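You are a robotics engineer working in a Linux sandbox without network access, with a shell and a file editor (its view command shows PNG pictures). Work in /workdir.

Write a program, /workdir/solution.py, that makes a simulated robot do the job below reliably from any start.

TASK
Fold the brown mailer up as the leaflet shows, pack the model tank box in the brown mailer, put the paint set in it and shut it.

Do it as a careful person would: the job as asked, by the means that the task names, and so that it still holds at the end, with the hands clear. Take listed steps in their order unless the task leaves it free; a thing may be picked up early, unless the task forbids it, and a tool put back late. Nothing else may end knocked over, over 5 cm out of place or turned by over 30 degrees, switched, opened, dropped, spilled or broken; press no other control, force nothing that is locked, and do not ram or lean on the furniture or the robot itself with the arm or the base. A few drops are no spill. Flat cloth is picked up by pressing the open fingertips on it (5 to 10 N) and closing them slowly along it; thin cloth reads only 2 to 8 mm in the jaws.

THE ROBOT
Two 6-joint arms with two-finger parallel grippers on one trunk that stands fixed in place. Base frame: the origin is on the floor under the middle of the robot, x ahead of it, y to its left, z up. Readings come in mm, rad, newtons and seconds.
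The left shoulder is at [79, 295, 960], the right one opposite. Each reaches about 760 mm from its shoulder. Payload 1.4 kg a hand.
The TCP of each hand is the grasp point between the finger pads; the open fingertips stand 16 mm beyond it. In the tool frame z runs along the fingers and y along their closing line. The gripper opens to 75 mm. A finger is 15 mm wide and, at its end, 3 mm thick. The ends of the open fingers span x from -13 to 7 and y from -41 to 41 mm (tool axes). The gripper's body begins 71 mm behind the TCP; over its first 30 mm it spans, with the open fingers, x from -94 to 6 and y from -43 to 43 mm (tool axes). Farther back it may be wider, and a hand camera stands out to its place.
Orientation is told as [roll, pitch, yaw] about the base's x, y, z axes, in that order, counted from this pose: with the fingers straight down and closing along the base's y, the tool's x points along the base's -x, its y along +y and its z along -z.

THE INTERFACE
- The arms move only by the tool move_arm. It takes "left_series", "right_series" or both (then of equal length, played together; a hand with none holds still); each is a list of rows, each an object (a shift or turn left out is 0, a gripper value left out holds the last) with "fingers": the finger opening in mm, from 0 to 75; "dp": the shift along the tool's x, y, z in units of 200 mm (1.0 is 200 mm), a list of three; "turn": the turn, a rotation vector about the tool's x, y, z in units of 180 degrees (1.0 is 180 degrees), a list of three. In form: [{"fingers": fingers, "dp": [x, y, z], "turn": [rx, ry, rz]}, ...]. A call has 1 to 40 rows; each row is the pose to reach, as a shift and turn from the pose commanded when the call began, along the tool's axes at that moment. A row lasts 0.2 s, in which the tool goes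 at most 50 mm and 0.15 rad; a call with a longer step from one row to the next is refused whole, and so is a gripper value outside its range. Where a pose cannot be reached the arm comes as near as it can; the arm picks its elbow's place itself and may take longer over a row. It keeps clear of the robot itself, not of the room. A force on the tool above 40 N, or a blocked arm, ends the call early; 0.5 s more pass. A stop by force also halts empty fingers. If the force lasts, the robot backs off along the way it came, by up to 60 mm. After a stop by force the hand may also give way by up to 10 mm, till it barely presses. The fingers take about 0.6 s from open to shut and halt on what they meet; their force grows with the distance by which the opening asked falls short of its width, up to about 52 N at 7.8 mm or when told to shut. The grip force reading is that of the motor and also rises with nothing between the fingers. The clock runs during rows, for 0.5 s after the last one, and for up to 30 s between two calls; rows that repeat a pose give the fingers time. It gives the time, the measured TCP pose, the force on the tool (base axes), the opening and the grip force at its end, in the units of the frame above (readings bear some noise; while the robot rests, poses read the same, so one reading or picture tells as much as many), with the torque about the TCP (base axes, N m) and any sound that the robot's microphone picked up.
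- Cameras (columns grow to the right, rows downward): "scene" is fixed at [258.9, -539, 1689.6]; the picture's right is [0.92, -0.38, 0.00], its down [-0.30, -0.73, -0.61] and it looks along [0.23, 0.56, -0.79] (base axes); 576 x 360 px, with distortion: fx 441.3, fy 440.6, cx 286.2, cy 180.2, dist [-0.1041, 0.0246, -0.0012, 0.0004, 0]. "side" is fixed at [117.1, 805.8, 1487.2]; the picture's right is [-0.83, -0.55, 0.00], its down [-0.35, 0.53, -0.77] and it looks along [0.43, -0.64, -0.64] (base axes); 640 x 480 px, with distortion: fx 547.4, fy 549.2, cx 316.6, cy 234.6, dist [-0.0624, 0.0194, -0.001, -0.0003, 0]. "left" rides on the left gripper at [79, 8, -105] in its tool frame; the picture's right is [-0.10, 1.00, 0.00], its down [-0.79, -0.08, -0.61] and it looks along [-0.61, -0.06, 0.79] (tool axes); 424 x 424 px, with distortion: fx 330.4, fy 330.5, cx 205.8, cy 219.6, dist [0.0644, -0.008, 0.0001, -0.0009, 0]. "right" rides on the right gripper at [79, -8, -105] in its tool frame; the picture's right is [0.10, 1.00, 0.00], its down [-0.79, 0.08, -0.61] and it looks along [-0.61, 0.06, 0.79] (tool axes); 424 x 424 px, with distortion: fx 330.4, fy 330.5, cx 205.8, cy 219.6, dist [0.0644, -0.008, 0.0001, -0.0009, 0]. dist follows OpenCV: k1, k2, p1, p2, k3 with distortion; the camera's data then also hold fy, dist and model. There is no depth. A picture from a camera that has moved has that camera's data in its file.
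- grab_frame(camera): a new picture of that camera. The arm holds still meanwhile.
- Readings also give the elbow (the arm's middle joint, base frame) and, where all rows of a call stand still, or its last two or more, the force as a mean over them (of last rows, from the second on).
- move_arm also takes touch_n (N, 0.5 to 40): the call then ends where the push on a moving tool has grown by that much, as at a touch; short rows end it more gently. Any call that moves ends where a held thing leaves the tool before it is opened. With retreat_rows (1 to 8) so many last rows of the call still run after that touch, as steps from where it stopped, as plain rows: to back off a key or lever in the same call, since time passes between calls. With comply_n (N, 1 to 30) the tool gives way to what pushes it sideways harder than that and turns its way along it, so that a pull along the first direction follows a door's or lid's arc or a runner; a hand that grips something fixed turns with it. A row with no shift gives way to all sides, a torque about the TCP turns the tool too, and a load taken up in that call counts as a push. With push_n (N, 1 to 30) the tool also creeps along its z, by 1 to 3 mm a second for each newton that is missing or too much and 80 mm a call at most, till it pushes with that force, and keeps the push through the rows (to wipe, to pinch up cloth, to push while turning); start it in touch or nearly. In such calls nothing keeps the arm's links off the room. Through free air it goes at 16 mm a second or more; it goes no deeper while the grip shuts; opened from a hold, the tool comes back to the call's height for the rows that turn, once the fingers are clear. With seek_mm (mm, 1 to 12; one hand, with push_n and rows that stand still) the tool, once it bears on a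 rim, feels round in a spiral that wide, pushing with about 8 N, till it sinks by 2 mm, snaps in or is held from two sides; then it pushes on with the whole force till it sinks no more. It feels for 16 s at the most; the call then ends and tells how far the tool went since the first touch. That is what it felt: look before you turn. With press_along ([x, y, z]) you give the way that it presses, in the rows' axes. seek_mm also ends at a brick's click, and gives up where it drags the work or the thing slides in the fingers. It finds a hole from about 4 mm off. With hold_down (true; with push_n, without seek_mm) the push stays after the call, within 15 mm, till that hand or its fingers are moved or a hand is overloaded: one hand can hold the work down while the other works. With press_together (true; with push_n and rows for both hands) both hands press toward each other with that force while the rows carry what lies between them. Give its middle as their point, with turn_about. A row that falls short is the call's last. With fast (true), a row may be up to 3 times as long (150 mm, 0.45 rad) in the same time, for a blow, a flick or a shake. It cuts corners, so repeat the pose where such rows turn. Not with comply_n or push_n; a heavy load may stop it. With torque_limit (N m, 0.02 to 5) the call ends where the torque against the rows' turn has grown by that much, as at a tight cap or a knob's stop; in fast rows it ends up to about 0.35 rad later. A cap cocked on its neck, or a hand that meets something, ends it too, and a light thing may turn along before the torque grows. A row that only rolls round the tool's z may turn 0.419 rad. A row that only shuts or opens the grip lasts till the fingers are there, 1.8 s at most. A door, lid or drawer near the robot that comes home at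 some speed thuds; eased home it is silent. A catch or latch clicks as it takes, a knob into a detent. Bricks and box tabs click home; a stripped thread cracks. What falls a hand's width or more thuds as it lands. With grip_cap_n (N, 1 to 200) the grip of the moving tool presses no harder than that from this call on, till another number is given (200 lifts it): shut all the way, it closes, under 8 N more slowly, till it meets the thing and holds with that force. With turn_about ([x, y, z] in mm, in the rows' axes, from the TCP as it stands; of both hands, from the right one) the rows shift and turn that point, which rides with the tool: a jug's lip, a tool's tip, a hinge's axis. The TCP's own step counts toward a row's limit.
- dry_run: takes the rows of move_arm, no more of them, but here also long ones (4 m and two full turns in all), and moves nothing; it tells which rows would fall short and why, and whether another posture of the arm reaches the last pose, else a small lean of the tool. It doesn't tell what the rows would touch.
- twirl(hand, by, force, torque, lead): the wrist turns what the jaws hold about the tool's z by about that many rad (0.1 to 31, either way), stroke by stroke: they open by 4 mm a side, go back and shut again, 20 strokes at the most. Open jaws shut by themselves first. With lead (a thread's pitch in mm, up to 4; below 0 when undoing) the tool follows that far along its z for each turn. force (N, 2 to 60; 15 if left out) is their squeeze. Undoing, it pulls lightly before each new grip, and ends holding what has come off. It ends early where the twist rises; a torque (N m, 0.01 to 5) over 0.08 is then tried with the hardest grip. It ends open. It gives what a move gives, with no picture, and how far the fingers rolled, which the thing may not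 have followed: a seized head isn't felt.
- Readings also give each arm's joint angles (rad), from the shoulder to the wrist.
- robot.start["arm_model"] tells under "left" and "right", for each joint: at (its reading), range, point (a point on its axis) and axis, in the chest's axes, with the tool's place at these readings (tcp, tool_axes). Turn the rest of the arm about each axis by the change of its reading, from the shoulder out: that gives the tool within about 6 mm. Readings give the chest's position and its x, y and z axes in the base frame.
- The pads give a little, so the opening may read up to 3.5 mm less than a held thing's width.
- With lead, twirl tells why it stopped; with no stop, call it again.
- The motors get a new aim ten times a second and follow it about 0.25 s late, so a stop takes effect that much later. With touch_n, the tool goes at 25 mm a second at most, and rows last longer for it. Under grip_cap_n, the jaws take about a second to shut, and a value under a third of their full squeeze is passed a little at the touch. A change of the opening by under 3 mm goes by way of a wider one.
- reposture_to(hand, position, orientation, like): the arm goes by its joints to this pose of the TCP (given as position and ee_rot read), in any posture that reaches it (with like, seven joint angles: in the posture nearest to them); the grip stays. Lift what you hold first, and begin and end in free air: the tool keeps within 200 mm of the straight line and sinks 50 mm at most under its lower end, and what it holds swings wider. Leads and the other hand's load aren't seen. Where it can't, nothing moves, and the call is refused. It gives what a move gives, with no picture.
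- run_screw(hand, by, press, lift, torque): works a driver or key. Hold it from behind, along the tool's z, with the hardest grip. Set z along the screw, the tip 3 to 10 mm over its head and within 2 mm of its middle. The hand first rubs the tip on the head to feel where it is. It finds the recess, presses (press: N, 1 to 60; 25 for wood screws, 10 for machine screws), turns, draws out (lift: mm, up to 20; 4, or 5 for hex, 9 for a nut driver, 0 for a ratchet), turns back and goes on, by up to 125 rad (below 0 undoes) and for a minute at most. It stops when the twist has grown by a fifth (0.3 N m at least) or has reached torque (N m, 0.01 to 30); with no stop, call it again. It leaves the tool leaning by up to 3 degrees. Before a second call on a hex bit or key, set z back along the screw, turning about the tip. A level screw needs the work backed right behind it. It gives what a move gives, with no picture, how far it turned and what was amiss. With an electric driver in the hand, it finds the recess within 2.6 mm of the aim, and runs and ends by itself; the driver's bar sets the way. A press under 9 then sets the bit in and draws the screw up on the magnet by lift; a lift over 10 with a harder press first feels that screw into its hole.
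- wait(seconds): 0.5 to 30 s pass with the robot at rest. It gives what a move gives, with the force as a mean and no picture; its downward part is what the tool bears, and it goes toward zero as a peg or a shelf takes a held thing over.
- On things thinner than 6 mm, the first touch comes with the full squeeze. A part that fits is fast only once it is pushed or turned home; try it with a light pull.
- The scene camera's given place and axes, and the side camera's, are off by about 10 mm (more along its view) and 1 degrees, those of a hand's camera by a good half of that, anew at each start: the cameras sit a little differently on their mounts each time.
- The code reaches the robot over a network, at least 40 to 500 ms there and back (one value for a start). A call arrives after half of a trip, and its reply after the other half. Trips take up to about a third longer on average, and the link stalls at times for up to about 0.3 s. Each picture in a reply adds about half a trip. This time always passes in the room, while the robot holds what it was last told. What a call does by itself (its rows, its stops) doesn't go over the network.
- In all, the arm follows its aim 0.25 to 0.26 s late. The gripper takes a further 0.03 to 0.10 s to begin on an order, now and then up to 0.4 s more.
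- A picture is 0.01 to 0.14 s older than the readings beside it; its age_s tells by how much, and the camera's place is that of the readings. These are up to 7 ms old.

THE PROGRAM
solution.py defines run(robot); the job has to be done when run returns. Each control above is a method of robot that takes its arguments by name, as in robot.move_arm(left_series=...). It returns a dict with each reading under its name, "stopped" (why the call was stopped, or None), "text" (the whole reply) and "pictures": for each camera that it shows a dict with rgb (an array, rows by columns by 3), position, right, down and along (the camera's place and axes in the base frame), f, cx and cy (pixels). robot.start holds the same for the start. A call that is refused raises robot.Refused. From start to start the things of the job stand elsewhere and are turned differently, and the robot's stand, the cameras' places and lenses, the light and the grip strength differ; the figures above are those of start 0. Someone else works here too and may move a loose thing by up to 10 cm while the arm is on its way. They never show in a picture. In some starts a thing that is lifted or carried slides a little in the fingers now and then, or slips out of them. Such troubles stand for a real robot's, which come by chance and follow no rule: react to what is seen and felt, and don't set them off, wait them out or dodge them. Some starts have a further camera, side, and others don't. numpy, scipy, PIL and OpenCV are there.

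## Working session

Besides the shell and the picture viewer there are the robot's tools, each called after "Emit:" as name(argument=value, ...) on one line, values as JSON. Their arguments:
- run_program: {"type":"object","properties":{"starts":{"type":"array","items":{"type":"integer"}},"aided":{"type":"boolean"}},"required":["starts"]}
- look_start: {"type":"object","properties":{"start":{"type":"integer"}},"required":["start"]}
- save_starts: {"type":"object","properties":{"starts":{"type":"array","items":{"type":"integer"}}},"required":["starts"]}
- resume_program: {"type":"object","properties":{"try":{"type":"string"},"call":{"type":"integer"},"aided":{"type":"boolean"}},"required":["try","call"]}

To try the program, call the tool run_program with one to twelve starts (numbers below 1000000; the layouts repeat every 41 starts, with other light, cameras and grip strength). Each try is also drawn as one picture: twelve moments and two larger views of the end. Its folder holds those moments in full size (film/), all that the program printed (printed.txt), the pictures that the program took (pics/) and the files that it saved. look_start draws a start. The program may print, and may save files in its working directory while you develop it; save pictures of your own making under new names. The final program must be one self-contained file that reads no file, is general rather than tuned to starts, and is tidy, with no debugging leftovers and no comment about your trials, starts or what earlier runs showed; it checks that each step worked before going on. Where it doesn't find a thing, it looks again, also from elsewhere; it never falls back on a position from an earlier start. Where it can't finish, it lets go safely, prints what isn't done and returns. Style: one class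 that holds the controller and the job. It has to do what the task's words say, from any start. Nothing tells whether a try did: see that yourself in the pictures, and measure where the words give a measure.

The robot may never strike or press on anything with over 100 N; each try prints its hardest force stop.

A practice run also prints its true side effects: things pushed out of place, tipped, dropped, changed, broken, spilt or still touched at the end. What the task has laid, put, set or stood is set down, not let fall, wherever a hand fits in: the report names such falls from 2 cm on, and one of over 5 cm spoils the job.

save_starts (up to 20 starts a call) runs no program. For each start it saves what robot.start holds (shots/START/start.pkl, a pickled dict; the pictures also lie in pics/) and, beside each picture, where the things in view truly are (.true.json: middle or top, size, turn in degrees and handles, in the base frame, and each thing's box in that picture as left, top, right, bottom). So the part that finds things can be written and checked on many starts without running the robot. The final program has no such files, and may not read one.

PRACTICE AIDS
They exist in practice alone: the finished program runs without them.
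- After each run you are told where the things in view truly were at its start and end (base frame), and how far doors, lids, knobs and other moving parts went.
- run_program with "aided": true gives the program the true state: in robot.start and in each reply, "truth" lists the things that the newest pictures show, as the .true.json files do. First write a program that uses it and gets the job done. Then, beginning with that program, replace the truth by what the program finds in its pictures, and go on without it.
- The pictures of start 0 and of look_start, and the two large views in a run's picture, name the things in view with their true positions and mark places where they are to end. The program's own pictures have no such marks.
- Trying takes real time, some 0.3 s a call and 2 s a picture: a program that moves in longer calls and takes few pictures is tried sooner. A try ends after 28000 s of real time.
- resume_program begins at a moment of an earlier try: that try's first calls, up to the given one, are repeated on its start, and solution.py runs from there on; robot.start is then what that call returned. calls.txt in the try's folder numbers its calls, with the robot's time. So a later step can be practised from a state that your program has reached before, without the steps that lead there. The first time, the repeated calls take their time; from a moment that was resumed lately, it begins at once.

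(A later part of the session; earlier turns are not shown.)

```bash
cd /workdir; cat src/a_head.py src/b_arm.py
```

```text
"""Folds the mailer blank, packs the tank box and the paint set in it and shuts it.

Mailer frame: u to the right, v towards the lid, z up from the underside of the base (mm).
Hand poses are written for the right hand in that frame and mirrored for the left one.
"""
import re
from collections import namedtuple
from functools import partial

import cv2
import numpy as np
from scipy.ndimage import gaussian_filter, gaussian_filter1d, map_coordinates
from scipy.optimize import least_squares
from scipy.spatial.transform import Rotation

HANDS = ("left", "right")
SIDE = {"left": -1, "right": 1}
OTHER = {"left": "right", "right": "left"}
U, V, Z = np.eye(3)
TABLE = 750.0
CARD = 3.0
DOWN = np.diag([-1.0, 1.0, -1.0])               # the tool's axes at zero roll, pitch and yaw
JOINTS = [0, 1, 3, 4, 5, 6]
STIFFNESS = np.array([72.0, 68.0, 67.0, 11.5, 12.0, 10.0])      # N m / rad
SLACK = np.radians([0.18, 0.68, 0.40, 0.27, 0.34, 0.30])        # by which a joint trails its aim
FLEX = np.radians([0.0, 0.08, 0.15, 0.45, 0.0, 0.0])            # per N m, unseen by the readings
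TIP = np.array([0.0, 0.0, 15.5])
POINT = np.array([5.0, 0.0, 15.3])              # the fingertips' leading corner
WALL = 60.3
WING = 29.0                                     # the most that the wing is bent while it serves as a handle

# Right half of the blank: name, parent, point on the crease, direction across it, outline.
# The outline runs anticlockwise from one end of the crease to the other.
PANELS = [
    ("front", "base", (0, -51.5), (0, -1), [(-86.5, -51.5), (-86.5, -111.8), (86.5, -111.8), (86.5, -51.5)]),
    ("back", "base", (0, 51.5), (0, 1), [(86.5, 51.5), (86.5, 112.4), (-86.5, 112.4), (-86.5, 51.5)]),
    ("lid", "back", (0, 112.4), (0, 1), [(77.2, 112.4), (77.2, 212.1), (-77.2, 212.1), (-77.2, 112.4)]),
    ("tuck", "lid", (0, 212.1), (0, 1), [(73, 212.1), (73, 250), (70.5, 259), (64, 265.4), (55, 268), (-55, 268),
                                         (-64, 265.4), (-70.5, 259), (-73, 250), (-73, 212.1)]),
    ("front ear", "front", (85, -80), (1, 0), [(85, -110), (109, -108.5), (133, -94), (133, -58), (130, -55), (85, -54.5)]),
    ("back ear", "back", (85, 80), (1, 0), [(85, 54.5), (130, 55), (133, 58), (133, 94), (109, 108.5), (85, 110)]),
    ("outer", "base", (88.3, 0), (1, 0), [(88.3, -53), (149.4, -53), (149.4, 53), (88.3, 53)]),
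    ("top", "outer", (149.4, 0), (1, 0), [(149.4, -49.2), (156.1, -49.2), (156.1, 49.2), (149.4, 49.2)]),
    ("inner", "top", (156.1, 0), (1, 0), [(156.1, -49), (216, -46), (216, 46), (156.1, 49)]),
    ("wing", "lid", (77.2, 160), (1, 0), [(77.2, 115), (90, 117.8), (100, 122.7), (110.3, 130.6), (120.3, 141.7),
                                          (130.2, 157), (130, 187.5), (77.2, 206.5)]),
]
# The angles that the folds may pass through; a side's three creases spring back together.
COURSES = {"front": {"front": (0, 100)}, "back": {"back": (0, 100)}, "lid": {"lid": (-25, 50)}, "tuck": {"tuck": (-15, 125)},
           "closure": {"lid": (-15, 55, 62, 93), "tuck": (56, 57, 115, 88)}}
for _hand in HANDS:
    COURSES.update({f"{_hand} {name}": {f"{_hand} {name}": (-40, 115)} for name in ("front ear", "back ear", "wing")})
    COURSES[f"{_hand} side"] = {f"{_hand} outer": (0, 47, 90), f"{_hand} top": (0, 37, 82), f"{_hand} inner": (0, 66, 98)}

TANK, PAINTS = "model tank box", "paint set"
SIZE = {TANK: np.array([125.0, 54.0, 21.0]), PAINTS: np.array([100.0, 44.0, 17.0])}
PACKER = {TANK: "left", PAINTS: "right"}
BASE = [(-88.3, -51.5), (88.3, -51.5), (88.3, 51.5), (-88.3, 51.5)]

# Layout of the estimated state: joint zeros, camera mounts, the mailer's pose, its folds, one picture's own error.
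ZERO = {"left": slice(0, 6), "right": slice(6, 12)}
MOUNT = {"left": slice(12, 18), "right": slice(18, 24), "scene": slice(24, 30), "side": slice(30, 36)}
POSE, FOLDS, WOBBLE = slice(36, 42), slice(42, 58), slice(58, 64)
UNCALIBRATED = np.r_[[0.04] * 12, ([0.012] * 3 + [5, 5, 8]) * 2, ([0.02] * 3 + [10, 10, 15]) * 2, [1e-4] * 28]

CELL = 5.0
CELLS = np.stack(np.meshgrid(np.arange(0, 950, CELL), np.arange(-600, 700, CELL), [TABLE], indexing="ij"), -1)[:, :, 0]

OUTLINE, STEP, GROOVE = range(3)                # card before something else, card before card, a flat crease

Carried = namedtuple("Carried", "name held origin pitch")
Edges = namedtuple("Edges", "numbers kinds points pixels normals")
Spot = namedtuple("Spot", "pose opening wrench")
Panel = namedtuple("Panel", "name parent pivot axis outline normals limits")


class Trouble(Exception):
    """A step did not go as planned."""


def turn(axis, degrees):
    return cv2.Rodrigues(np.radians(degrees) * np.asarray(axis, float))[0]


def frame(rotation=np.eye(3), position=(0, 0, 0)):
    pose = np.eye(4)
    pose[:3, :3], pose[:3, 3] = rotation, position
    return pose


def screw(x):
    return frame(cv2.Rodrigues(np.array(x[:3], float))[0], x[3:6])


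def rotvec(rotation):
    return Rotation.from_matrix(rotation).as_rotvec()


def carry(pose, points):
    return np.asarray(points, float) @ pose[:3, :3].T + pose[:3, 3]


def inverse(pose):
    return frame(pose[:3, :3].T, -pose[:3, :3].T @ pose[:3, 3])


def unit(vectors):
    vectors = np.asarray(vectors, float)
    return vectors / (np.linalg.norm(vectors, axis=-1, keepdims=True) + 1e-12)


def dot(first, second):
    return (first * second).sum(-1)


def polar(degrees):
    return np.cos(np.radians(degrees)), np.sin(np.radians(degrees))


def near_pad(gap):
    """The tip of the pad on the -v side of a hand whose camera is towards +u."""
    return POINT + (0, gap / 2, 0)


def far_pad(gap):
    return POINT - (0, gap / 2, 0)


class MailerJob:
    def __init__(self, robot):
        self.robot = robot
        self.reading = robot.start
        self.arms = {hand: self.arm_model(hand) for hand in HANDS}
        self.aim = {hand: self.read_pose(hand) for hand in HANDS}
        self.joints = {hand: self.read_joints(hand) for hand in HANDS}
        self.drift = {hand: np.zeros(6) for hand in HANDS}
        self.wrench = {hand: np.zeros(6) for hand in HANDS}
        self.opening = {hand: 75.0 for hand in HANDS}
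        self.panels = self.cut_panels()
        self.index = {panel.name: k for k, panel in enumerate(self.panels)}
        self.marks = self.edge_marks()
        self.state = np.zeros(64)
        self.spread = np.diag(UNCALIBRATED ** 2)
        self.cameras = [camera for camera in ("scene", "side") if camera in robot.start["pictures"]]
        self.edge, self.lane = 0.0, 0.0
        self.obstacles = []
        self.things = {}
        self.load = {hand: np.zeros((0, 4)) for hand in HANDS}
        self.carried = {}
        self.clicks = 0
        self.white = {}
        self.latched, self.taken = set(), set()
        self.unsure = set()

    # ------------------------------------------------------------------ the arms

    def arm_model(self, hand):
        model, start = self.robot.start["arm_model"][hand], self.robot.start
        chest = frame(np.array(start["chest axes"], float).T, start["chest position"])
        tool = frame(Rotation.from_matrix(np.array(model["tool_axes"]).T).as_matrix(), model["tcp"])
        return {"axes": unit(np.array(model["axis"])[JOINTS] @ chest[:3, :3].T),
                "points": carry(chest, np.array(model["point"])[JOINTS]), "tool": chest @ tool,
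                "at": np.array(model["at"])[JOINTS], "range": np.array(model["range"])[JOINTS]}

    def read_pose(self, hand):
        rotation = Rotation.from_euler("xyz", self.reading[hand + "_ee_rot"]).as_matrix() @ DOWN
        return frame(rotation, self.reading[hand + "_position"])

    def read_joints(self, hand):
        return np.array(self.reading[hand + "_joint angles"], float)[JOINTS]

    def chain(self, hand, joints):
        """The tool's pose and each joint's axis and place, by the robot's own model."""
        arm, link, axes, points = self.arms[hand], np.eye(4), [], []
        for axis, point, angle in zip(arm["axes"], arm["points"], joints - arm["at"]):
            axes.append(link[:3, :3] @ axis)
            points.append(carry(link, point))
            rotation = cv2.Rodrigues(axis * angle)[0]
            link = link @ frame(rotation, point - rotation @ point)
        return link @ arm["tool"], np.array(axes), np.array(points)

    def true_chain(self, hand, joints):
        """As chain, with the calibrated joint zeros and the sag under the arm's weight."""
        tool, axes, points = self.chain(hand, joints)
        weights = np.array([[1, 1, 0, 0, 0, 0], [1, 1, 1, 0, 0, 0], [1] * 6]) * np.array([[0.012], [0.008], [0.008]])
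        levers = np.array([points[2], points[3], carry(tool, (-40, 0, -140))])[:, None] - points
        load = ((levers[..., 0] * axes[:, 1] - levers[..., 1] * axes[:, 0]) * weights).sum(0)
        return self.chain(hand, joints + self.state[ZERO[hand]] + FLEX * load)

    def tool(self, hand):
        return self.true_chain(hand, self.read_joints(hand))[0]

    def solve(self, hand, pose, joints=None):
        """Joint readings that truly bring the tool to the pose, and their least margin to a joint's end."""
        if joints is None:
            bearing = SIDE[hand] * np.arctan2(*(pose[:2, 3] - self.arms[hand]["points"][0, :2])[::-1])
            roll = SIDE[hand] * np.arctan2(pose[1, 0] + pose[0, 1], pose[1, 1] - pose[0, 0])
            joints = np.array([bearing, 0.4, 1.6, 1.0, 1.57, (bearing + roll + np.pi) % (2 * np.pi) - np.pi])
        for _ in range(40):
            tool, axes, points = self.true_chain(hand, joints)
            error = np.r_[pose[:3, 3] - tool[:3, 3], 200 * rotvec(pose[:3, :3] @ tool[:3, :3].T)]
            if np.linalg.norm(error) < 0.05:
                ends = self.arms[hand]["range"]
                return joints, min((joints - ends[:, 0]).min(), (ends[:, 1] - joints).min())
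            jacobian = np.vstack([np.cross(axes, tool[:3, 3] - points).T, 200 * axes.T])
            step = np.linalg.solve(jacobian.T @ jacobian + 10 * np.eye(6), jacobian.T @ error)
            joints = joints + step / max(1.0, np.abs(step).max() / 0.4)
        return joints, -1.0

    @staticmethod
    def spot(base, point, rotation, opening, at=TIP, push=(0, 0, 0)):
        """The hand with its point `at` on `point`, pushing there; given in the frame `base`, which may be a mirrored one."""
        axes, lever = base[:3, :3], rotation @ np.asarray(at, float)
        pose = frame(axes @ rotation @ np.diag([1.0, np.sign(np.linalg.det(axes)), 1.0]), carry(base, point - lever))
        force = axes @ np.asarray(push, float)
        return Spot(pose, opening, np.r_[force, np.cross(axes @ lever, force) / 1000])

    def here(self, hand, shift=(0, 0, 0), opening=None):
        """Where the hand is meant to be now, shifted along the base's axes."""
        pose = frame(position=shift) @ self.true_chain(hand, self.joints[hand])[0]
        return Spot(pose, self.opening[hand] if opening is None else opening, np.zeros(6))

    def move(self, pace=30.0, rest=0, cap=None, **paths):
        """Takes the hands through their spots in straight lines, by up to `pace` mm a row."""
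        paths = {hand: [path] if isinstance(path, Spot) else path for hand, path in paths.items()}
        last = {hand: self.here(hand)._replace(wrench=self.wrench[hand]) for hand in paths}
        joints = {hand: self.joints[hand] for hand in paths}
        tracks = {hand: [] for hand in paths}
        for k in range(max(map(len, paths.values()))):
            goal = {hand: path[min(k, len(path) - 1)] for hand, path in paths.items()}
            steps = {hand: inverse(last[hand].pose) @ goal[hand].pose for hand in paths}
            count = int(max(max(np.linalg.norm(step[:3, 3]) / pace, np.linalg.norm(rotvec(step[:3, :3])) / 0.12,
                                np.linalg.norm((goal[hand].wrench - last[hand].wrench)[:3]) / 8)
                            for hand, step in steps.items())) + 1
            for hand, step in steps.items():
                for part in np.arange(1, count + 1) / count:
                    pose = last[hand].pose @ screw(part * np.r_[rotvec(step[:3, :3]), step[:3, 3]])
                    joints[hand], margin = self.solve(hand, pose, joints[hand])
                    if margin < 0.01:
                        raise Trouble(f"the {hand} hand cannot reach {np.round(pose[:3, 3])}")
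                    wrench = (1 - part) * last[hand].wrench + part * goal[hand].wrench
                    tracks[hand].append((joints[hand], goal[hand].opening, wrench))
            last = goal
        self.play({hand: track + track[-1:] * rest for hand, track in tracks.items()}, cap)

    def land(self, hand, goal):
        """Sets the hand down on the spot first and only then loads it; gives by how much higher it came to rest."""
        self.move(pace=8, rest=1, **{hand: Spot(frame(position=-4 * Z) @ goal.pose, goal.opening, np.zeros(6))})
        rise = float(np.clip(self.tool(hand)[2, 3] - goal.pose[2, 3], -4, 4))
        self.move(rest=1, **{hand: goal._replace(pose=frame(position=rise * Z) @ goal.pose)})
        return rise

    def leave(self, hand, *path, pace=15):
        """Unloads the hand where it is, and only then moves it away."""
        self.move(pace=pace, **{hand: [self.here(hand)] * 2 + list(path)})

    def play(self, tracks, cap=None):
        """Runs joint tracks, aiming beyond them by what the joints' friction and the wanted push take up."""
        aims = {}
        for hand, track in tracks.items():
            before, drift, aims[hand] = self.joints[hand], self.drift[hand], []
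            for joints, opening, wrench in track:
                drift = np.clip(drift + 3 * (joints - before), -SLACK, SLACK)
                tool, axes, points = self.chain(hand, joints)
                torques = np.cross(axes, tool[:3, 3] - points) @ wrench[:3] / 1000 + axes @ wrench[3:]
                ends = self.arms[hand]["range"]
                aim = np.clip(joints + drift + torques / STIFFNESS, ends[:, 0] + 0.012, ends[:, 1] - 0.012)
                aims[hand].append(self.chain(hand, aim)[0])
                before = joints
            self.joints[hand], self.opening[hand], self.wrench[hand] = track[-1]
            self.drift[hand] = drift
        self.play_rows([{hand: (aims[hand][k], tracks[hand][k][1]) for hand in tracks} for k in range(len(track))], cap)

    def play_rows(self, aims, cap, tries=4):
        """Cuts the way through the aims (pose and opening for each hand) into rows and calls of the allowed length."""
        rows, last = [], self.aim
        for aim in aims:
            steps = {hand: inverse(last[hand]) @ pose for hand, (pose, _) in aim.items()}
            steps = {hand: np.r_[rotvec(step[:3, :3]), step[:3, 3]] for hand, step in steps.items()}
            count = int(max(max(np.linalg.norm(s[:3]) / 0.148, np.linalg.norm(s[3:]) / 49.5) for s in steps.values())) + 1
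            rows += [{hand: (last[hand] @ screw(steps[hand] * n / count), aim[hand][1]) for hand in aim}
                     for n in range(1, count + 1)]
            last = {hand: pose for hand, (pose, _) in aim.items()}
        for first in range(0, len(rows), 40):
            self.send(rows[first:first + 40], cap, tries)

    def send(self, rows, cap, tries=4):
        orders = {} if cap is None else {"grip_cap_n": cap}
        for hand in rows[0]:
            steps = [(inverse(self.aim[hand]) @ row[hand][0], row[hand][1]) for row in rows]
            orders[hand + "_series"] = [{"fingers": float(opening), "dp": (step[:3, 3] / 200).tolist(),
                                         "turn": (rotvec(step[:3, :3]) / np.pi).tolist()} for step, opening in steps]
        self.reading = self.robot.move_arm(**orders)
        cause, text = self.reading["stopped"], self.reading["text"]
        self.clicks += "click" in (self.reading.get("heard") or "")
        done = int(re.search(r"row (\d+)", cause + " row 1")[1]) if cause else len(rows)
        self.aim.update({hand: pose for hand, (pose, _) in rows[done - 1].items()})
        self.unsure.update(hand for hand in rows[0] if cause or f"{hand} hand out of reach" in text)
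        short = [float(mm) + 100 * float(rad) for mm, rad in re.findall(r"short by ([\d.]+) mm and ([\d.]+) rad", text)]
        if not cause and max(short, default=0) < 15:
            return
        for hand in [hand for hand in HANDS if f"{hand} hand" in (cause or "")] or rows[0]:
            self.aim[hand] = self.read_pose(hand)
        if cause and "left the tool" in cause and tries:
            return self.play_rows(rows[done - 1:], cap, tries - 1)
        for hand in rows[0]:
            self.joints[hand], self.drift[hand], self.wrench[hand] = self.read_joints(hand), np.zeros(6), np.zeros(6)
        raise Trouble(f"a move was cut short: {cause or 'a pose was out of reach'}")

    def anchor(self, hand):
        """After a stop the robot's aim is not known exactly; gives it anew, absolutely, once the hand is in free air."""
        aim, off = self.aim[hand], self.chain(hand, self.joints[hand])[0][:3, 3] - self.read_pose(hand)[:3, 3]
        if hand in self.unsure or np.linalg.norm(off) > 7:
            angles = Rotation.from_matrix(aim[:3, :3] @ DOWN).as_euler("xyz")
            try:
                self.reading = self.robot.reposture_to(hand=hand, position=aim[:3, 3].tolist(), orientation=angles.tolist(),
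                                                       like=self.reading[hand + "_joint angles"])
                self.unsure.discard(hand)
            except self.robot.Refused:
                pass

    def settle(self, *hands):
        """Nudges hands in free air until they are within a millimetre or so of where they are meant to be."""
        for _ in range(2):
            tracks = {}
            for hand in hands:
                wanted, joints = self.joints[hand], self.read_joints(hand)
                miss = self.chain(hand, wanted)[0][:3, 3] - self.chain(hand, joints)[0][:3, 3]
                if np.linalg.norm(miss) > 1.3:
                    error, lead = wanted - joints, self.drift[hand] + wanted - joints
                    lead = np.where(lead * error > 0, np.maximum(abs(lead), 0.7 * SLACK), SLACK) * np.sign(error)
                    tracks[hand] = np.where(abs(error) > 0.001, lead, self.drift[hand])
            if not tracks:
                return
            self.drift.update(tracks)
            self.send([{hand: (self.chain(hand, self.joints[hand] + lead)[0], self.opening[hand])
                        for hand, lead in tracks.items()}], None)

    def grip(self, hand, opening, cap=None, rest=0):
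        self.play({hand: [(self.joints[hand], opening, self.wrench[hand])] * (1 + rest)}, cap)
        return self.reading[hand + "_opening"]

    # ------------------------------------------------------------------ keeping clear

    @staticmethod
    def hull(hand, opening):
        """Balls (x, y, z, radius) in tool axes that make up the hand."""
        rows = [(14, -3, 1.5), (5, -11, 2.5), (-4, -18, 3), (-16, -25, 4), (-30, -33, 5.5), (-45, -45, 7.5), (-62, -70, 10)]
        balls = [(x, side * (opening / 2 + r), z, r) for z, far, r in rows for side in (-1, 1)
                 for x in np.linspace(far, 7 - r, 2 + int(-far / 12))]
        balls += [(x, y, -86, 15) for x in np.linspace(-79, -9, 5) for y in (-28, -9, 9, 28)]
        balls += [(-44, 0, z, 35) for z in (-130, -160, -190)]
        balls += [(x, -8 * SIDE[hand], -105, r) for x, r in ((15, 12), (35, 12), (55, 12), (82, 24))]
        return np.array(balls, float)

    def balls(self, hand, joints, opening):
        """The hand, wrist and forearm as balls in the base frame."""
        tool, axes, points = self.true_chain(hand, joints)
        hull = np.vstack([self.load[hand], self.hull(hand, opening)])
        wrist = points[4] - axes[4] * ((points[4] - points[3]) @ axes[4])
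        arm = [np.r_[wrist + axes[4] * d, 35] for d in (-67, -33, 0, 33, 67)] + [np.r_[points[3], 54]]
        arm += [np.r_[points[3] + (points[2] - points[3]) * part, 32] for part in np.linspace(0.2, 1, 6)]
        return np.vstack([np.c_[carry(tool, hull[:, :3]), hull[:, 3]], arm])

    def card_gaps(self, balls):
        """For each panel, how far the nearest ball is from it."""
        gaps = []
        for panel, pose in zip(self.panels, self.panel_poses()):
            local = carry(inverse(pose), balls[:, :3])
            beside = np.maximum((local[:, :2] @ panel.normals.T - panel.limits).max(1), 0)
            gaps.append((np.hypot(beside, local[:, 2] - CARD / 2) - balls[:, 3]).min() - CARD / 2)
        return np.array(gaps)

    def room_gap(self, balls):
        """How far the balls are from the robot's own platform and from the things that stand about."""
        gaps = []
        things = [(pose @ frame(position=SIZE[name] * Z / 2), SIZE[name] / 2) for name, pose in self.things.items()]
        for pose, half in self.obstacles + things + [(frame(position=(0, 0, 840)), (172, 450, 25))]:
            beyond = np.maximum(np.abs(carry(inverse(pose), balls[:, :3])) - half, 0)
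            gaps.append((np.linalg.norm(beyond, axis=1) - balls[:, 3]).min())
        return min(gaps)

    @staticmethod
    def arm_gap(one, two):
        return (np.linalg.norm(one[:, None, :3] - two[:, :3], axis=2) - one[:, 3:] - two[:, 3]).min()

    def gaps(self, hand, joints, opening):
        balls, other = self.balls(hand, joints, opening), OTHER[hand]
        return np.array([(balls[:, 2] - balls[:, 3]).min() - TABLE, self.card_gaps(balls).min(), self.room_gap(balls),
                         self.arm_gap(balls, self.balls(other, self.joints[other], self.opening[other]))])

    def route(self, hand, goal):
        """A joint track to the goal that keeps clear of everything: straight if it can be, else by way of higher poses."""
        start, (end, margin) = self.joints[hand], self.solve(hand, goal.pose)
        if margin < 0.01:
            raise Trouble(f"the {hand} hand cannot reach {np.round(goal.pose[:3, 3])}")
        openings = (self.opening[hand], goal.opening)
        ends = [self.gaps(hand, joints, opening) for joints, opening in zip((start, end), openings)]

        def lifted(joints, rise, back):
            pose = self.true_chain(hand, joints)[0]
            inward = unit((self.arms[hand]["points"][0] - pose[:3, 3]) * (1, 1, 0))
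            found, margin = self.solve(hand, frame(position=rise * Z + back * inward) @ pose, joints)
            return found if margin > 0.08 else None

        def beside(joints):
            base = self.side(hand)
            behind = carry(inverse(base), self.true_chain(hand, joints)[0][:3, 3])[1] > 80
            found, margin = self.solve(hand, self.spot(base, (245, 150, 180) if behind else (215, -5, 180), self.tilted(0, 10), 0).pose)
            return found if margin > 0.08 else None

        def leg(first, second):
            reach = np.linalg.norm(self.chain(hand, second)[0][:3, 3] - self.chain(hand, first)[0][:3, 3])
            return list(np.linspace(first, second, int(max(reach / 40, np.abs(second - first).max() / 0.12)) + 2)[1:])

        best = (-np.inf, None)
        detours = [(0, 0), (40, 0), (80, 20), (60, 80), (130, 40), (110, 120), (200, 100), (180, 180)]
        for n, (rise, back) in enumerate(detours + detours[:4]):
            vias = [lifted(joints, rise, back) for joints in (start, end)] if rise else []
            if n >= len(detours):
                vias[1:1] = [beside(joints) for joints in (start, end)]
            stops = [start] + [via for via in vias if via is not None] + [end]
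            track = sum((leg(a, b) for a, b in zip(stops, stops[1:])), [])
            places = np.array([self.chain(hand, joints)[0][:3, 3] for joints in [start] + track])
            slack = np.inf
            for joints, place in zip(track, places[1:]):
                away = np.linalg.norm(place - places[[0, -1]], axis=1)
                wanted = np.minimum(22, np.min([gap - 3 + 0.15 * d for gap, d in zip(ends, away)], axis=0))
                slack = min(slack, (self.gaps(hand, joints, goal.opening) - wanted).min())
                if slack < best[0]:
                    break
            if slack > best[0]:
                best = (slack, track)
            if slack >= 0:
                break
        if best[0] < -12:
            raise Trouble(f"the {hand} hand finds no clear way")
        return [(joints, goal.opening, np.zeros(6)) for joints in best[1]]

    def travel(self, **goals):
        """Takes the hands through free air to their goals, together where they stay apart."""
        tracks = {hand: self.route(hand, goal) for hand, goal in goals.items()}
        count = max(map(len, tracks.values()))
        tracks = {hand: track + track[-1:] * (count - len(track)) for hand, track in tracks.items()}
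        if len(tracks) == 2 and min(self.arm_gap(self.balls("left", *a[:2]), self.balls("right", *b[:2]))
                                    for a, b in zip(tracks["left"], tracks["right"])) < 20:
            for hand, goal in goals.items():
                self.travel(**{hand: goal})
        else:
            self.play({hand: track + track[-1:] for hand, track in tracks.items()})
            for hand in goals:
                self.anchor(hand)
```

```bash
cd /workdir; cat src/c_model.py src/d_find.py
```

```text
    # ------------------------------------------------------------------ the mailer's model

    @staticmethod
    def cut_panels():
        def panel(name, parent, pivot, across, outline):
            outline = np.array(outline, float)
            normals = unit((np.roll(outline, -1, 0) - outline) @ [[0, -1], [1, 0]])
            return Panel(name, parent, np.r_[pivot, CARD / 2], np.array([across[1], -across[0], 0.0]), outline, normals,
                         (normals * outline).sum(1))

        panels = [panel("base", None, (0, 0), (0, 0), BASE)] + [panel(*row) for row in PANELS[:4]]
        middle = [p.name for p in panels]
        for hand, side in SIDE.items():
            for name, parent, pivot, across, outline in PANELS[4:]:
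                flip = np.array([side, 1])
                panels.append(panel(f"{hand} {name}", parent if parent in middle else f"{hand} {parent}",
                                    flip * pivot, flip * across, (flip * outline)[::side]))
        return panels

    def box(self):
        return frame(Rotation.from_euler("xyz", self.state[POSE][:3]).as_matrix(), self.state[POSE][3:])

    def side(self, hand, pose=None):
        """The mailer's frame with u towards that hand."""
        return (self.box() if pose is None else pose) @ np.diag([SIDE[hand], 1.0, 1.0, 1.0])

    def crease(self, name, towards, poses=None):
        """A frame on the panel's crease that rides with its parent: u along it, the way of `towards`; v across it."""
        panel = self.panels[self.index[name]]
        pose = (self.panel_poses() if poses is None else poses)[self.index[panel.parent]]
        along = panel.axis * np.sign(pose[:3, :3] @ panel.axis @ towards)
        return pose @ frame(np.array([along, np.cross(Z, panel.axis), Z]).T, panel.pivot * (1, 1, 0))

    def fold(self, name):
        return np.degrees(self.state[FOLDS][self.index[name] - 1])

    def panel_poses(self):
        """For each panel, the pose that takes the flat blank's coordinates to the base frame."""
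        poses = [self.box()]
        for panel, angle in zip(self.panels[1:], self.state[FOLDS]):
            rotation = cv2.Rodrigues(panel.axis * angle)[0]
            poses.append(poses[self.index[panel.parent]] @ frame(rotation, panel.pivot - rotation @ panel.pivot))
        return np.array(poses)

    def restart(self, where, values, deviations):
        """Sets part of the state anew, unrelated to all that is known."""
        where = np.arange(len(self.state))[where]
        self.state[where] = values
        self.spread[where, :] = self.spread[:, where] = 0
        self.spread[where, where] = np.square(deviations)

    def expect(self, name, degrees, doubt):
        self.restart(FOLDS.start + self.index[name] - 1, np.radians(degrees), np.radians(doubt))

    def place(self, pose, doubt):
        """Takes the mailer to lie on the table about there."""
        yaw = np.arctan2(pose[1, 0], pose[0, 0])
        self.restart(POSE, [0, 0, yaw, pose[0, 3], pose[1, 3], TABLE], [1e-3, 1e-3, doubt / 150, doubt, doubt, 0.1])

    def edge_marks(self):
        """Points along the cut edges and the creases, each with its panel and the direction out of that."""
        marks = []
        for k, panel in enumerate(self.panels[1:], 1):
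            corners = panel.outline
            for n, (first, second) in enumerate(zip(corners, np.roll(corners, -1, 0))):
                count = max(1, int(np.linalg.norm(second - first) / 5))
                for part in (np.arange(count) + 0.5) / count:
                    point, crease = first + part * (second - first), n == len(corners) - 1
                    joined = any(p.parent == panel.name and (p.normals @ (point + 2.5 * panel.normals[n]) < p.limits).all()
                                 for p in self.panels)
                    notch = np.hypot(point[0], point[1] + 112) < 13
                    slot = abs(abs(point[0]) - 88) < 3 and abs(point[1]) < 14 or abs(point[0]) > 215 and abs(point[1]) < 12
                    if (crease or not joined) and not (notch or slot):
                        marks.append((k, self.index[panel.parent] if crease else k, *point, *panel.normals[n],
                                      panel.name.endswith(("top", "inner"))))
        marks = np.array(marks)
        flat, owners, mates = np.zeros((len(marks), 1)), marks[:, 0].astype(int), marks[:, 1].astype(int)
        moved = np.eye(len(self.panels), dtype=bool)
        for k, panel in enumerate(self.panels[1:], 1):
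            moved[k] |= moved[self.index[panel.parent]]
        return {"panel": owners, "mate": mates, "point": np.c_[marks[:, 2:4], flat + CARD / 2], "out": np.c_[marks[:, 4:6], flat],
                "crease": owners != mates, "double": marks[:, 6] > 0, "moved": moved[mates, 1:]}

    # ------------------------------------------------------------------ finding things

    def in_sight(self, shot, pose, points):
        """The points' pixels, and whether they fall inside the picture."""
        pixels, size = self.project(shot, pose, points), np.array(shot["red"].shape[::-1])
        ahead = unit(points - pose[:3, 3]) @ pose[:3, 2] > 0.7
        return pixels, ahead & (np.abs(pixels - size / 2) < size / 2 - 2).all(-1)

    def plan(self, shot, image, height=0.0):
        """The image laid out on the cells of the table's plane; zero where the camera does not see."""
        pixels, seen = self.in_sight(shot, self.camera_pose(shot)[0], CELLS + height * Z)
        return self.sample(image.astype(np.float32), pixels) * seen

    def search(self, shots, within=None):
        """Tries the mailer's shadow, as each camera would cast it on the table, at every place and turn, or near ones only."""
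        plans = [np.pad(self.plan(shot, shot["card"] * 1.0 - shot["table"]), 70) for shot in shots]
        eyes = [self.camera_pose(shot)[0][:3, 3] for shot in shots]
        best, middle = (-np.inf, None), self.box()[:3, 3]
        allowed = (np.abs(CELLS - middle) < within if within else np.abs(CELLS - (430, 0, TABLE)) < (230, 330, 1)).all(-1)
        corners = [carry(inverse(self.box()) @ pose, np.c_[panel.outline, np.full(len(panel.outline), CARD)])
                   for panel, pose in zip(self.panels, self.panel_poses())]
        for yaw in np.degrees(self.state[POSE][2]) + (np.arange(-15, 16, 3) if within else np.arange(-180, 180, 3)):
            scores = 0
            for plan, eye in zip(plans, eyes):
                shadow = np.zeros((141, 141), np.float32)
                for points in corners:
                    rays = carry(frame(turn(Z, yaw), middle), points) - eye
                    cast = eye + rays * (TABLE - eye[2]) / np.minimum(rays[:, 2:], -30) - middle
                    cv2.fillPoly(shadow, [np.round(16 * (cast[:, 1::-1] / CELL + 70)).astype(np.int32)], 1.0, shift=4)
                scores = scores + cv2.matchTemplate(plan, 2 * shadow - cv2.dilate(shadow, np.ones((9, 9))), cv2.TM_CCORR)
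            cell = np.unravel_index(np.where(allowed, scores, -np.inf).argmax(), scores.shape)
            if scores[cell] > best[0]:
                best = (scores[cell], frame(turn(Z, yaw), CELLS[cell]))
        return best[1]

    def table_edge(self, shots):
        """Where the bright table top begins, coming from the robot."""
        rise = 0
        for shot in shots:
            top, seen = (self.plan(shot, image) for image in (shot["table"], np.ones(shot["red"].shape)))
            rise = rise + (top * np.roll(top, -2, 0) * np.roll(top, -6, 0) * np.roll(seen - top, 2, 0)).sum(1)
        ahead = CELLS[:, 0, 0]
        return ahead[np.where((ahead > 120) & (ahead < 420), gaussian_filter1d(rise, 1.5), -1).argmax()] - CELL / 2

    @staticmethod
    def coloured(shot, name):
        red, green, blue = shot["colour"].transpose(2, 0, 1) + 6
        if name == TANK:
            return (green > 1.08 * red) & (green > 1.1 * blue)
        return (red > 1.4 * green) & (red - blue < 1.2 * (red - green))

    def fit_block(self, shot, name, start, free):
        """Moves the thing's block, in the free directions, until it spans its colour's patch; gives its pose and misfit."""
        camera, size = self.camera_pose(shot)[0], SIZE[name]
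        block = np.array([(u, v, z) for u in (-0.5, 0.5) for v in (-0.5, 0.5) for z in (0, 1)]) * size
        around = [(*(0.85 * size[0] * np.array(polar(a))), size[2] / 2) for a in range(0, 360, 30)]
        window = cv2.fillPoly(np.zeros(shot["red"].shape, np.uint8),
                              [self.project(shot, camera, carry(start, around)).astype(np.int32)], 1)
        _, labels, stats, _ = cv2.connectedComponentsWithStats(window * self.coloured(shot, name))
        areas = stats[:, cv2.CC_STAT_AREA] * (np.arange(len(stats)) > 0)
        if areas.max() < 20:
            return start, np.inf
        ways = np.array(polar(np.arange(0, 360, 10)))
        extent = (np.argwhere(areas[labels] > 0.03 * areas.max())[:, ::-1] @ ways).max(0)

        def pose(x):
            return start @ screw(x[:-1] @ np.diag([0.02] * 3 + [1] * 3)[free])

        def misfit(x):
            spans = (self.project(shot, camera, carry(pose(x), block)) @ ways).max(0)
            return np.r_[spans + x[-1] - extent, 3 * x[-1], 0.03 * x[:-1]]

        found = least_squares(misfit, np.zeros(len(free) + 1), loss="soft_l1")
        scale = np.linalg.norm(start[:3, 3] - camera[:3, 3]) / shot["focal"][0]
        return pose(found.x), scale * np.sqrt(np.mean(found.fun[:len(extent)] ** 2))

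    def see_thing(self, shot, name, height=0.0):
        """The thing's pose, if it lies flat at that height, and the misfit in mm, which is infinite if it is not in view."""
        size = SIZE[name]
        plan = self.plan(shot, self.coloured(shot, name), height + size[2])
        plan *= (np.abs(CELLS[..., :2] - (self.edge + 270, self.lane + 110)) < (290, 500)).all(-1)
        share = cv2.GaussianBlur(plan, (0, 0), 35 / CELL)
        if share.max() < 0.04:
            return None, np.inf
        guess = CELLS[np.unravel_index(share.argmax(), share.shape)] + height * Z
        return min((self.fit_block(shot, name, frame(turn(Z, yaw), guess), [2, 3, 4])
                    for yaw in (0, 45, 90, 135)), key=lambda found: found[1])
```

```bash
cd /workdir; cat src/d_see.py src/e_look.py
```

```text
    # ------------------------------------------------------------------ seeing

    def snap(self, camera):
        return self.prepare(camera, self.robot.grab_frame(camera=camera)["pictures"][camera])

    def prepare(self, camera, picture):
        axes = Rotation.from_matrix(np.array([picture[key] for key in ("right", "down", "along")]).T).as_matrix()
        shot = {"camera": camera, "pose": frame(axes, picture["position"]), "rgb": picture["rgb"],
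                "focal": np.array([picture["f"], picture.get("fy", picture["f"])]),
                "centre": np.array([picture["cx"], picture["cy"]]), "dist": np.array(picture.get("dist", np.zeros(5)))}
        if camera in HANDS:
            shot.update(joints=self.read_joints(camera), opening=self.opening[camera],
                        pose=inverse(self.read_pose(camera)) @ shot["pose"])
        colour = gaussian_filter(picture["rgb"].astype(np.float32), (0.7, 0.7, 0))
        pale = (np.ptp(colour, axis=2) < 0.3 * colour.max(2)) & (colour[..., 2] > 0.7 * np.percentile(colour[..., 2], 98))
        pale &= colour.max(2) < 250
        if pale.mean() > 0.03:
            self.white[camera] = unit(np.median(colour[pale], axis=0)) * 3 ** 0.5
        shot["colour"] = colour = colour / self.white.get(camera, 1.0)
        red, green, blue = colour.transpose(2, 0, 1)
        card = (red - blue > 0.28 * red) & (green > 0.6 * red) & (red > 30)
        share = (red - blue) / (red + 8) * (green > 0.55 * red) * (green < red)
        level = np.median(share[card]) if card.any() else 0.45
        dark = 0.55 * np.median(red[card]) if card.any() else 70
        shot.update(red=red, card=card, tint=np.clip(share / level, 0, 1), dark=dark,
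                    table=(np.ptp(colour, axis=2) < 0.2 * red) & (green > 1.15 * dark))
        return shot

    def camera_pose(self, shot):
        """The camera's true pose, and how each of its unknowns would move it (turn, shift at the origin)."""
        camera, twists = shot["camera"], np.zeros((len(self.state), 6))
        pose = shot["pose"]
        if camera in HANDS:
            tool, axes, points = self.true_chain(camera, shot["joints"])
            twists[ZERO[camera]] = np.c_[axes, np.cross(points, axes)]
            pose = tool @ pose
        for where in (MOUNT[camera], WOBBLE):
            pose = pose @ screw(self.state[where])
            axes = pose[:3, :3].T
            twists[where] = np.block([[axes, np.cross(pose[:3, 3], axes)], [np.zeros((3, 3)), axes]])
        return pose, twists

    @staticmethod
    def project(shot, pose, points):
        local = carry(inverse(pose), points)
        x, y = (local[..., k] / np.maximum(local[..., 2], 1.0) for k in (0, 1))
        k1, k2, p1, p2, _ = shot["dist"]
        r2 = np.minimum(x * x + y * y, 1.5)
        radial = 1 + k1 * r2 + k2 * r2 * r2
        return np.stack([x * radial + 2 * p1 * x * y + p2 * (r2 + 2 * x * x),
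                         y * radial + 2 * p2 * x * y + p1 * (r2 + 2 * y * y)], -1) * shot["focal"] + shot["centre"]

    @staticmethod
    def sample(image, pixels):
        return map_coordinates(image, [pixels[..., 1], pixels[..., 0]], order=1, mode="nearest")

    def learn_fingertips(self, shot):
        """Finds the two open fingertips in a hand's picture, which tells where its camera sits."""
        where, level = MOUNT[shot["camera"]], np.median(shot["red"][shot["card"]]) if shot["card"].any() else 150
        tips = np.array([(6.0, side * (shot["opening"] / 2 + 1.4), 14.0) for side in (-1, 1)])

        def pixels(mount):
            return self.project(shot, shot["pose"] @ screw(mount), tips)

        for k, guess in enumerate(pixels(self.state[where])):
            left, top = np.maximum(guess.astype(int) - (35, 40), 0)
            window = cv2.resize(shot["red"][top:top + 90, left:left + 70], None, fx=4, fy=4, interpolation=cv2.INTER_CUBIC)
            finger = np.percentile(window[-60:], 10)
            dark = cv2.morphologyEx((window < (finger + level) / 2).astype(np.uint8), cv2.MORPH_OPEN, np.ones((7, 7)))
            labels = cv2.connectedComponents(dark)[1]
            rows, columns = np.nonzero((labels == np.bincount(labels[-1], dark[-1]).argmax()) & (dark > 0))
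            if len(rows) < 2000 or rows.min() < 8 or np.ptp(columns[rows < rows.min() + 28]) > 50:
                continue
            seen = np.array([columns[rows < rows.min() + 8].mean() - 1.5, rows.min() - 2]) / 4 + (left, top)
            now = pixels(self.state[where])[k]
            slope = np.zeros((2, len(self.state)))
            slope[:, where] = np.array([(pixels(self.state[where] + d)[k] - now) / 1e-4 for d in 1e-4 * np.eye(6)]).T
            doubt = slope @ self.spread @ slope.T + 0.7 ** 2 * np.eye(2)
            if (seen - now) @ np.linalg.solve(doubt, seen - now) < 20:
                gain = self.spread @ slope.T @ np.linalg.inv(doubt)
                self.state += gain @ (seen - now)
                self.spread -= gain @ slope @ self.spread

    def card_hits(self, eye, points, poses):
        """For each panel and point, how far along the line from the eye the panel is met (1 at the point), or inf."""
        parts = []
        for panel, pose in zip(self.panels, poses):
            start, ends = (eye - pose[:3, 3]) @ pose[:3, :3], (points - pose[:3, 3]) @ pose[:3, :3]
            part = (CARD / 2 - start[2]) / (ends[:, 2] - start[2] + 1e-9)
            hits = start[:2] + part[:, None] * (ends[:, :2] - start[:2])
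            parts.append(np.where((part > 0) & ((hits @ panel.normals.T - panel.limits).max(1) < 0), part, np.inf))
        return np.array(parts)

    def edges_in_view(self, shot, among=True):
        """The marks that the picture should show: their numbers, kinds, places on their panels, pixels and normals."""
        camera, poses, marks = self.camera_pose(shot)[0], self.panel_poses(), self.marks
        numbers = np.nonzero(np.ones(len(marks["panel"]), bool) & among)[0]
        owners, mates, crease = (marks[key][numbers] for key in ("panel", "mate", "crease"))
        own, mate, eye = poses[owners], poses[mates], camera[:3, 3]
        points = np.einsum("nij,nj->ni", own[:, :3, :3], marks["point"][numbers]) + own[:, :3, 3]
        out, onward = (np.einsum("nij,nj->ni", pose[:, :3, :3], marks["out"][numbers]) for pose in (own, mate))
        rays, along = unit(points - eye), np.cross(own[:, :3, 2], out)
        across = unit(np.cross(along, rays))
        across *= np.where(dot(across, out) < 0, -1, 1)[:, None]
        face, other = (pose[:, :3, 2] * -np.sign(dot(pose[:, :3, 2], rays))[:, None] for pose in (own, mate))
        flat = crease & (dot(out, onward) > 0.9)
        inner = crease & (dot(across, onward) > 0)
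        rim = np.where(crease, 1, np.abs(dot(face, across)))[:, None] * across
        lying = ~crease & (points[:, 2] < TABLE + 2 * CARD) & (face[:, 2] > 0.9)
        points = points + CARD / 2 * np.select([inner[:, None], lying[:, None]], [unit(face + other), face], rim)
        hits = self.card_hits(eye, points, poses)
        hits[owners, np.arange(len(numbers))] = hits[mates, np.arange(len(numbers))] = np.inf
        distance = np.linalg.norm(points - eye, axis=1)
        beside = points + across * (1 + 4 * distance / shot["focal"][0])[:, None]
        kinds = np.where(flat, GROOVE, np.where(self.card_hits(eye, beside, poses).min(0) < np.inf, STEP, OUTLINE))
        pixels, size = self.project(shot, camera, points), np.array(shot["red"].shape[::-1])
        tangents = self.project(shot, camera, points + along) - pixels
        normals = unit(tangents @ [[0, -1], [1, 0]])
        normals *= np.sign(dot(self.project(shot, camera, points + across) - pixels, normals))[:, None]
        seen = (hits.min(0) > 1 - 1 / distance) & (rays @ camera[:3, 2] > 0.3) & (np.abs(pixels - size / 2) < size / 2 - 8).all(1)
        seen &= ~(flat & marks["double"][numbers]) & (np.abs(dot(along, rays)) < 0.95)
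        local = np.einsum("nji,nj->ni", own[:, :3, :3], points - own[:, :3, 3])
        return Edges(*(column[seen] for column in (numbers, kinds, local, pixels, normals)))

    def edge_strength(self, shot, edges, reach):
        """Steps across each edge, how much the picture looks like such an edge there, and whether it speaks against it."""
        steps, size = np.arange(-reach - 8, reach + 8.01, 0.5), np.array(shot["red"].shape[::-1])
        lines = edges.pixels[:, None] + edges.normals[:, None] * steps[:, None]
        sideways = (edges.normals @ [[0, -1], [1, 0]])[:, None]
        red, tint = (np.mean([self.sample(shot[key], lines + d * sideways) for d in (-2.5, 0, 2.5)], axis=0)
                     for key in ("red", "tint"))
        light = np.log(red + 4)
        outline = -2 * gaussian_filter1d(tint, 1.5, order=1, axis=1) / 0.12
        outline *= (np.roll(tint, 7, 1) > 0.6) & (np.roll(tint, -9, 1) < 0.4) & (np.roll(red, -12, 1) > shot["dark"])
        card = (np.roll(tint, 9, 1) > 0.5) & (np.roll(tint, -9, 1) > 0.5)
        step = 2 * np.abs(gaussian_filter1d(light, 2, order=1, axis=1)) / 0.04 * card
        groove = 150 * gaussian_filter1d(light, 4, order=2, axis=1) * card / 0.1
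        strength = np.select([edges.kinds[:, None] == OUTLINE, edges.kinds[:, None] == STEP], [outline, step], groove)
        inside = (np.abs(lines - size / 2) < size / 2 - 3).all(-1)
        covered = (np.minimum(np.roll(red, 7, 1), np.roll(red, -7, 1)) < shot["dark"]) & ~card
        wrong = (np.roll(tint, 7, 1) < 0.3) & (np.roll(red, 7, 1) > shot["dark"])
        kept = np.abs(steps) <= reach
        strength *= np.roll(inside, -12, 1) & np.roll(inside, 9, 1)
        return steps[kept], strength[:, kept], np.where(wrong, 1.5, np.where(covered, 0, 0.5))[:, len(steps) // 2]

    def support(self, shot, among=True):
        """How well the picture bears out these marks."""
        edges = self.edges_in_view(shot, among)
        if not len(edges.numbers):
            return 0.0
        steps, strength, against = self.edge_strength(shot, edges, 2.5)
        gain = (np.minimum(strength, 1.5) * (1 - (steps / 4) ** 2)).max(1) - against
        return float(gain[edges.kinds != GROOVE].sum())

    def edge_errors(self, shot, edges):
        """How far the marks lie from their edges (pixels), and how that changes with the state."""
        (pose, twists), poses = self.camera_pose(shot), self.panel_poses()
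        own = poses[self.marks["panel"][edges.numbers]]
        points = np.einsum("nij,nj->ni", own[:, :3, :3], edges.points) + own[:, :3, 3]
        pixels = self.project(shot, pose, points)
        slopes = np.stack([dot(self.project(shot, pose, points + 0.01 * axis) - pixels, edges.normals) / 0.01 for axis in np.eye(3)], 1)
        axes = np.array([poses[0][:3, 0], poses[0][:3, 1], Z])
        twists = -twists
        twists[POSE] = np.block([[axes, np.cross(poses[0][:3, 3], axes)], [np.zeros((3, 3)), np.eye(3)]])
        for k, (panel, link) in enumerate(zip(self.panels[1:], poses[1:]), FOLDS.start):
            axis = link[:3, :3] @ panel.axis
            twists[k] = np.r_[axis, np.cross(carry(link, panel.pivot), axis)]
        jacobian = np.c_[np.cross(points, slopes), slopes] @ twists.T
        jacobian[:, FOLDS] *= self.marks["moved"][edges.numbers]
        return dot(pixels - edges.pixels, edges.normals), jacobian

    def find_edges(self, shot, reach, among):
        """Looks across each mark in view for its edge; only outlines are trusted from far off."""
        edges = self.edges_in_view(shot, among)
        steps, strength, _ = self.edge_strength(shot, edges, reach)
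        best = (np.minimum(strength, 2 + 0.1 * strength) * (1 - 0.4 * np.abs(steps) / reach)).argmax(1).clip(1, len(steps) - 2)
        before, peak, after = (strength[np.arange(len(best)), best + k] for k in (-1, 0, 1))
        offsets = steps[best] + 0.5 * np.clip(0.5 * (before - after) / np.minimum(before - 2 * peak + after, -1e-9), -1, 1)
        found = (peak > 0.7) & (np.abs(offsets) < reach - 0.3) & ((edges.kinds == OUTLINE) | (reach <= 6))
        edges = edges._replace(pixels=edges.pixels + edges.normals * offsets[:, None])
        return Edges(*(column[found] for column in edges))

    def draw_in(self, shot, prior, reaches, among=True):
        """Draws the state towards the edges in the picture; gives what is then known of it."""
        knowledge = np.linalg.inv(self.spread)
        for reach in reaches:
            edges = self.find_edges(shot, reach, among)
            scale = np.maximum(np.where(edges.kinds == STEP, 1.8, 0.9), reach / 4)
            for _ in range(3):
                errors, jacobian = self.edge_errors(shot, edges)
                weights = 1 / (scale ** 2 + errors ** 2)
                curvature = knowledge + jacobian.T @ (jacobian * weights[:, None])
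                self.state -= np.linalg.solve(curvature, jacobian.T @ (errors * weights) + knowledge @ (self.state - prior))
        return curvature

    def scan(self, shot, course):
        """Tries the folds at each stage of the course that they may have taken, and keeps the likeliest."""
        numbers = np.array([self.index[name] - 1 for name in course])
        where, stages = FOLDS.start + numbers, np.radians(list(course.values())).T
        riding, expected = self.marks["moved"][:, numbers].any(1), self.state[where]
        step = 0.04 if riding.sum() < 100 else 0.025
        tried = np.vstack([np.linspace(a, b, int(np.abs(b - a).max() / step) + 2) for a, b in zip(stages, stages[1:])])
        scores = []
        for angles in tried:
            self.state[where] = angles
            scores.append(self.support(shot, riding) - 2 * np.abs(angles - expected).max())
        self.restart(where, tried[np.argmax(scores)], 0.07)

    def fit(self, shot, reaches, courses=(), start=None):
        """Brings the model into line with the picture; gives the share of its outline that the picture bears out."""
        self.restart(WOBBLE, 0, [0.004] * 3 + [0.9] * 3)
        prior, unsure = self.state.copy(), [self.index[name] - 1 for course in courses for name in course]
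        if start is not None:
            self.state[POSE] += (0, 0, rotvec(start[:3, :3] @ self.box()[:3, :3].T)[2], *(start - self.box())[:3, 3])
        self.draw_in(shot, prior, reaches, ~self.marks["moved"][:, unsure].any(1))
        for course in courses:
            self.scan(shot, course)
        prior[FOLDS][unsure] = self.state[FOLDS][unsure]
        self.spread = np.linalg.inv(self.draw_in(shot, prior, (6, 4, 3)))
        return self.support(shot) / ((self.edges_in_view(shot).kinds != GROOVE).sum() + 20)

    # ------------------------------------------------------------------ looking

    def within_reach(self, hand, spot):
        """The spot, drawn towards the middle of the hand's range until the arm is at ease there."""
        way = np.array([350, -SIDE[hand] * 170, max(880, spot.pose[2, 3])]) - spot.pose[:3, 3]
        for part in np.linspace(0, 1, 9):
            nearer = spot._replace(pose=frame(position=part * way) @ spot.pose)
            joints, margin = self.solve(hand, nearer.pose)
            if margin > 0.15 and self.gaps(hand, joints, spot.opening)[1:3].min() > 30:
                break
        return nearer

    def fit_or_keep(self, shot, *how, **more):
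        """Fits the model to the picture, but leaves it as it was unless the picture bears the result out."""
        kept = self.state.copy(), self.spread.copy()
        if self.fit(shot, *how, **more) > 0.38:
            return True
        self.state, self.spread = kept
        return False

    def check(self, shot, *folds):
        """Measures the mailer anew; the named folds may have gone anywhere, the others may have crept."""
        self.place(self.box(), 8)
        for panel in self.panels[1:]:
            if not panel.name.endswith(("top", "inner")):
                self.expect(panel.name, self.fold(panel.name), 1 + 3 * (abs(self.fold(panel.name)) > 5))
        courses = [COURSES[name] for name in folds]
        return (self.fit_or_keep(shot, (30, 18, 10, 6), courses)
                or self.fit_or_keep(shot, (18, 10, 6), courses, self.search([shot], 70)))

    def look(self, hand, *folds, high=False):
        """Measures the mailer from the hand's side; if it is not there, searches the table and looks again."""
        shots = []
        for lofty in (high, True, high):
            if shots:
                self.place(self.search(shots + [self.snap(camera) for camera in self.cameras]), 20)
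            point, tilt = ((165, -40, 225), (0, 33, 10)) if lofty else ((120, -20, 110), (0, 10, 10))
            off = (np.degrees(self.state[POSE][2]) + 270) % 360 - 180
            base = self.side(hand, frame(turn(Z, np.clip(off, -40, 40) * (abs(off) < 50) - 90), self.box()[:3, 3]))
            self.travel(**{hand: self.within_reach(hand, self.spot(base, point, self.tilted(*tilt), 75))})
            shots.append(self.snap(hand))
            if self.check(shots[-1], *folds):
                return shots[-1]
        raise Trouble("the mailer is not to be seen")

    def calibrate(self):
        """Each hand looks at the flat blank from several postures, which gives its joint zeros and its camera's mount."""
        base = frame(turn(Z, -90), np.clip(self.box()[:3, 3], (340, -60, TABLE), (440, 80, TABLE)))
        views = [((110, 0, 120), 0, 10, 15), ((95, -10, 90), -80, 15, 15), ((110, 20, 80), 0, 35, -25),
                 ((110, 0, 90), -45, 5, 35), ((100, 30, 110), 30, 30, 25)]
        shots = []
        for n, (point, *angles) in enumerate(views):
            self.travel(**{hand: self.within_reach(hand, self.spot(self.side(hand, base), point, self.tilted(*angles), 75))
                           for hand in HANDS})
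            for hand in HANDS:
                shot = self.snap(hand)
                self.learn_fingertips(shot)
                if (n > 1 and self.fit_or_keep(shot, (20, 12, 6))
                        or self.fit_or_keep(shot, (25, 15, 8, 5), start=self.search([shot], 100 if n == 0 else 45))):
                    shots.append(shot)
        if min(sum(shot["camera"] == hand for shot in shots) for hand in HANDS) < 4:
            raise Trouble("the hands' cameras do not agree on the blank")
        return shots

    def view(self, hand, point):
        base = self.facing(hand, point)
        spots = [self.spot(base, (75 + 4 * (pitch - 12), 0, 115), self.tilted(0, pitch), 75) for pitch in (12, 20, 28, 36)]
        spot = next((spot for spot in spots if self.solve(hand, spot.pose)[1] > 0.2), spots[-1])
        self.travel(**{hand: self.within_reach(hand, spot)})
        return self.snap(hand)

    def likely_places(self, name):
        """Where to look for the thing: where it was last seen, where the fixed cameras see it, and all over the table."""
        if name in self.things:
            yield self.things[name][:3, 3]
        for camera in self.cameras:
            pose = self.see_thing(self.snap(camera), name)[0]
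            if pose is not None:
                yield pose[:3, 3]
        for ahead, aside in ((150, 280), (380, 200), (150, 60), (400, 0)):
            yield np.array([self.edge + ahead, self.lane - SIDE[PACKER[name]] * aside, TABLE])

    def find_thing(self, name):
        """Measures the thing on the table from close by."""
        for place in self.likely_places(name):
            for _ in range(2):
                pose, misfit = self.see_thing(self.view(PACKER[name], place), name)
                if pose is None:
                    break
                self.things[name] = pose
                if misfit < 2.5 and np.linalg.norm(pose[:3, 3] - place) < 60:
                    return
                place = pose[:3, 3]
        raise Trouble(f"the {name} is not to be seen")
```

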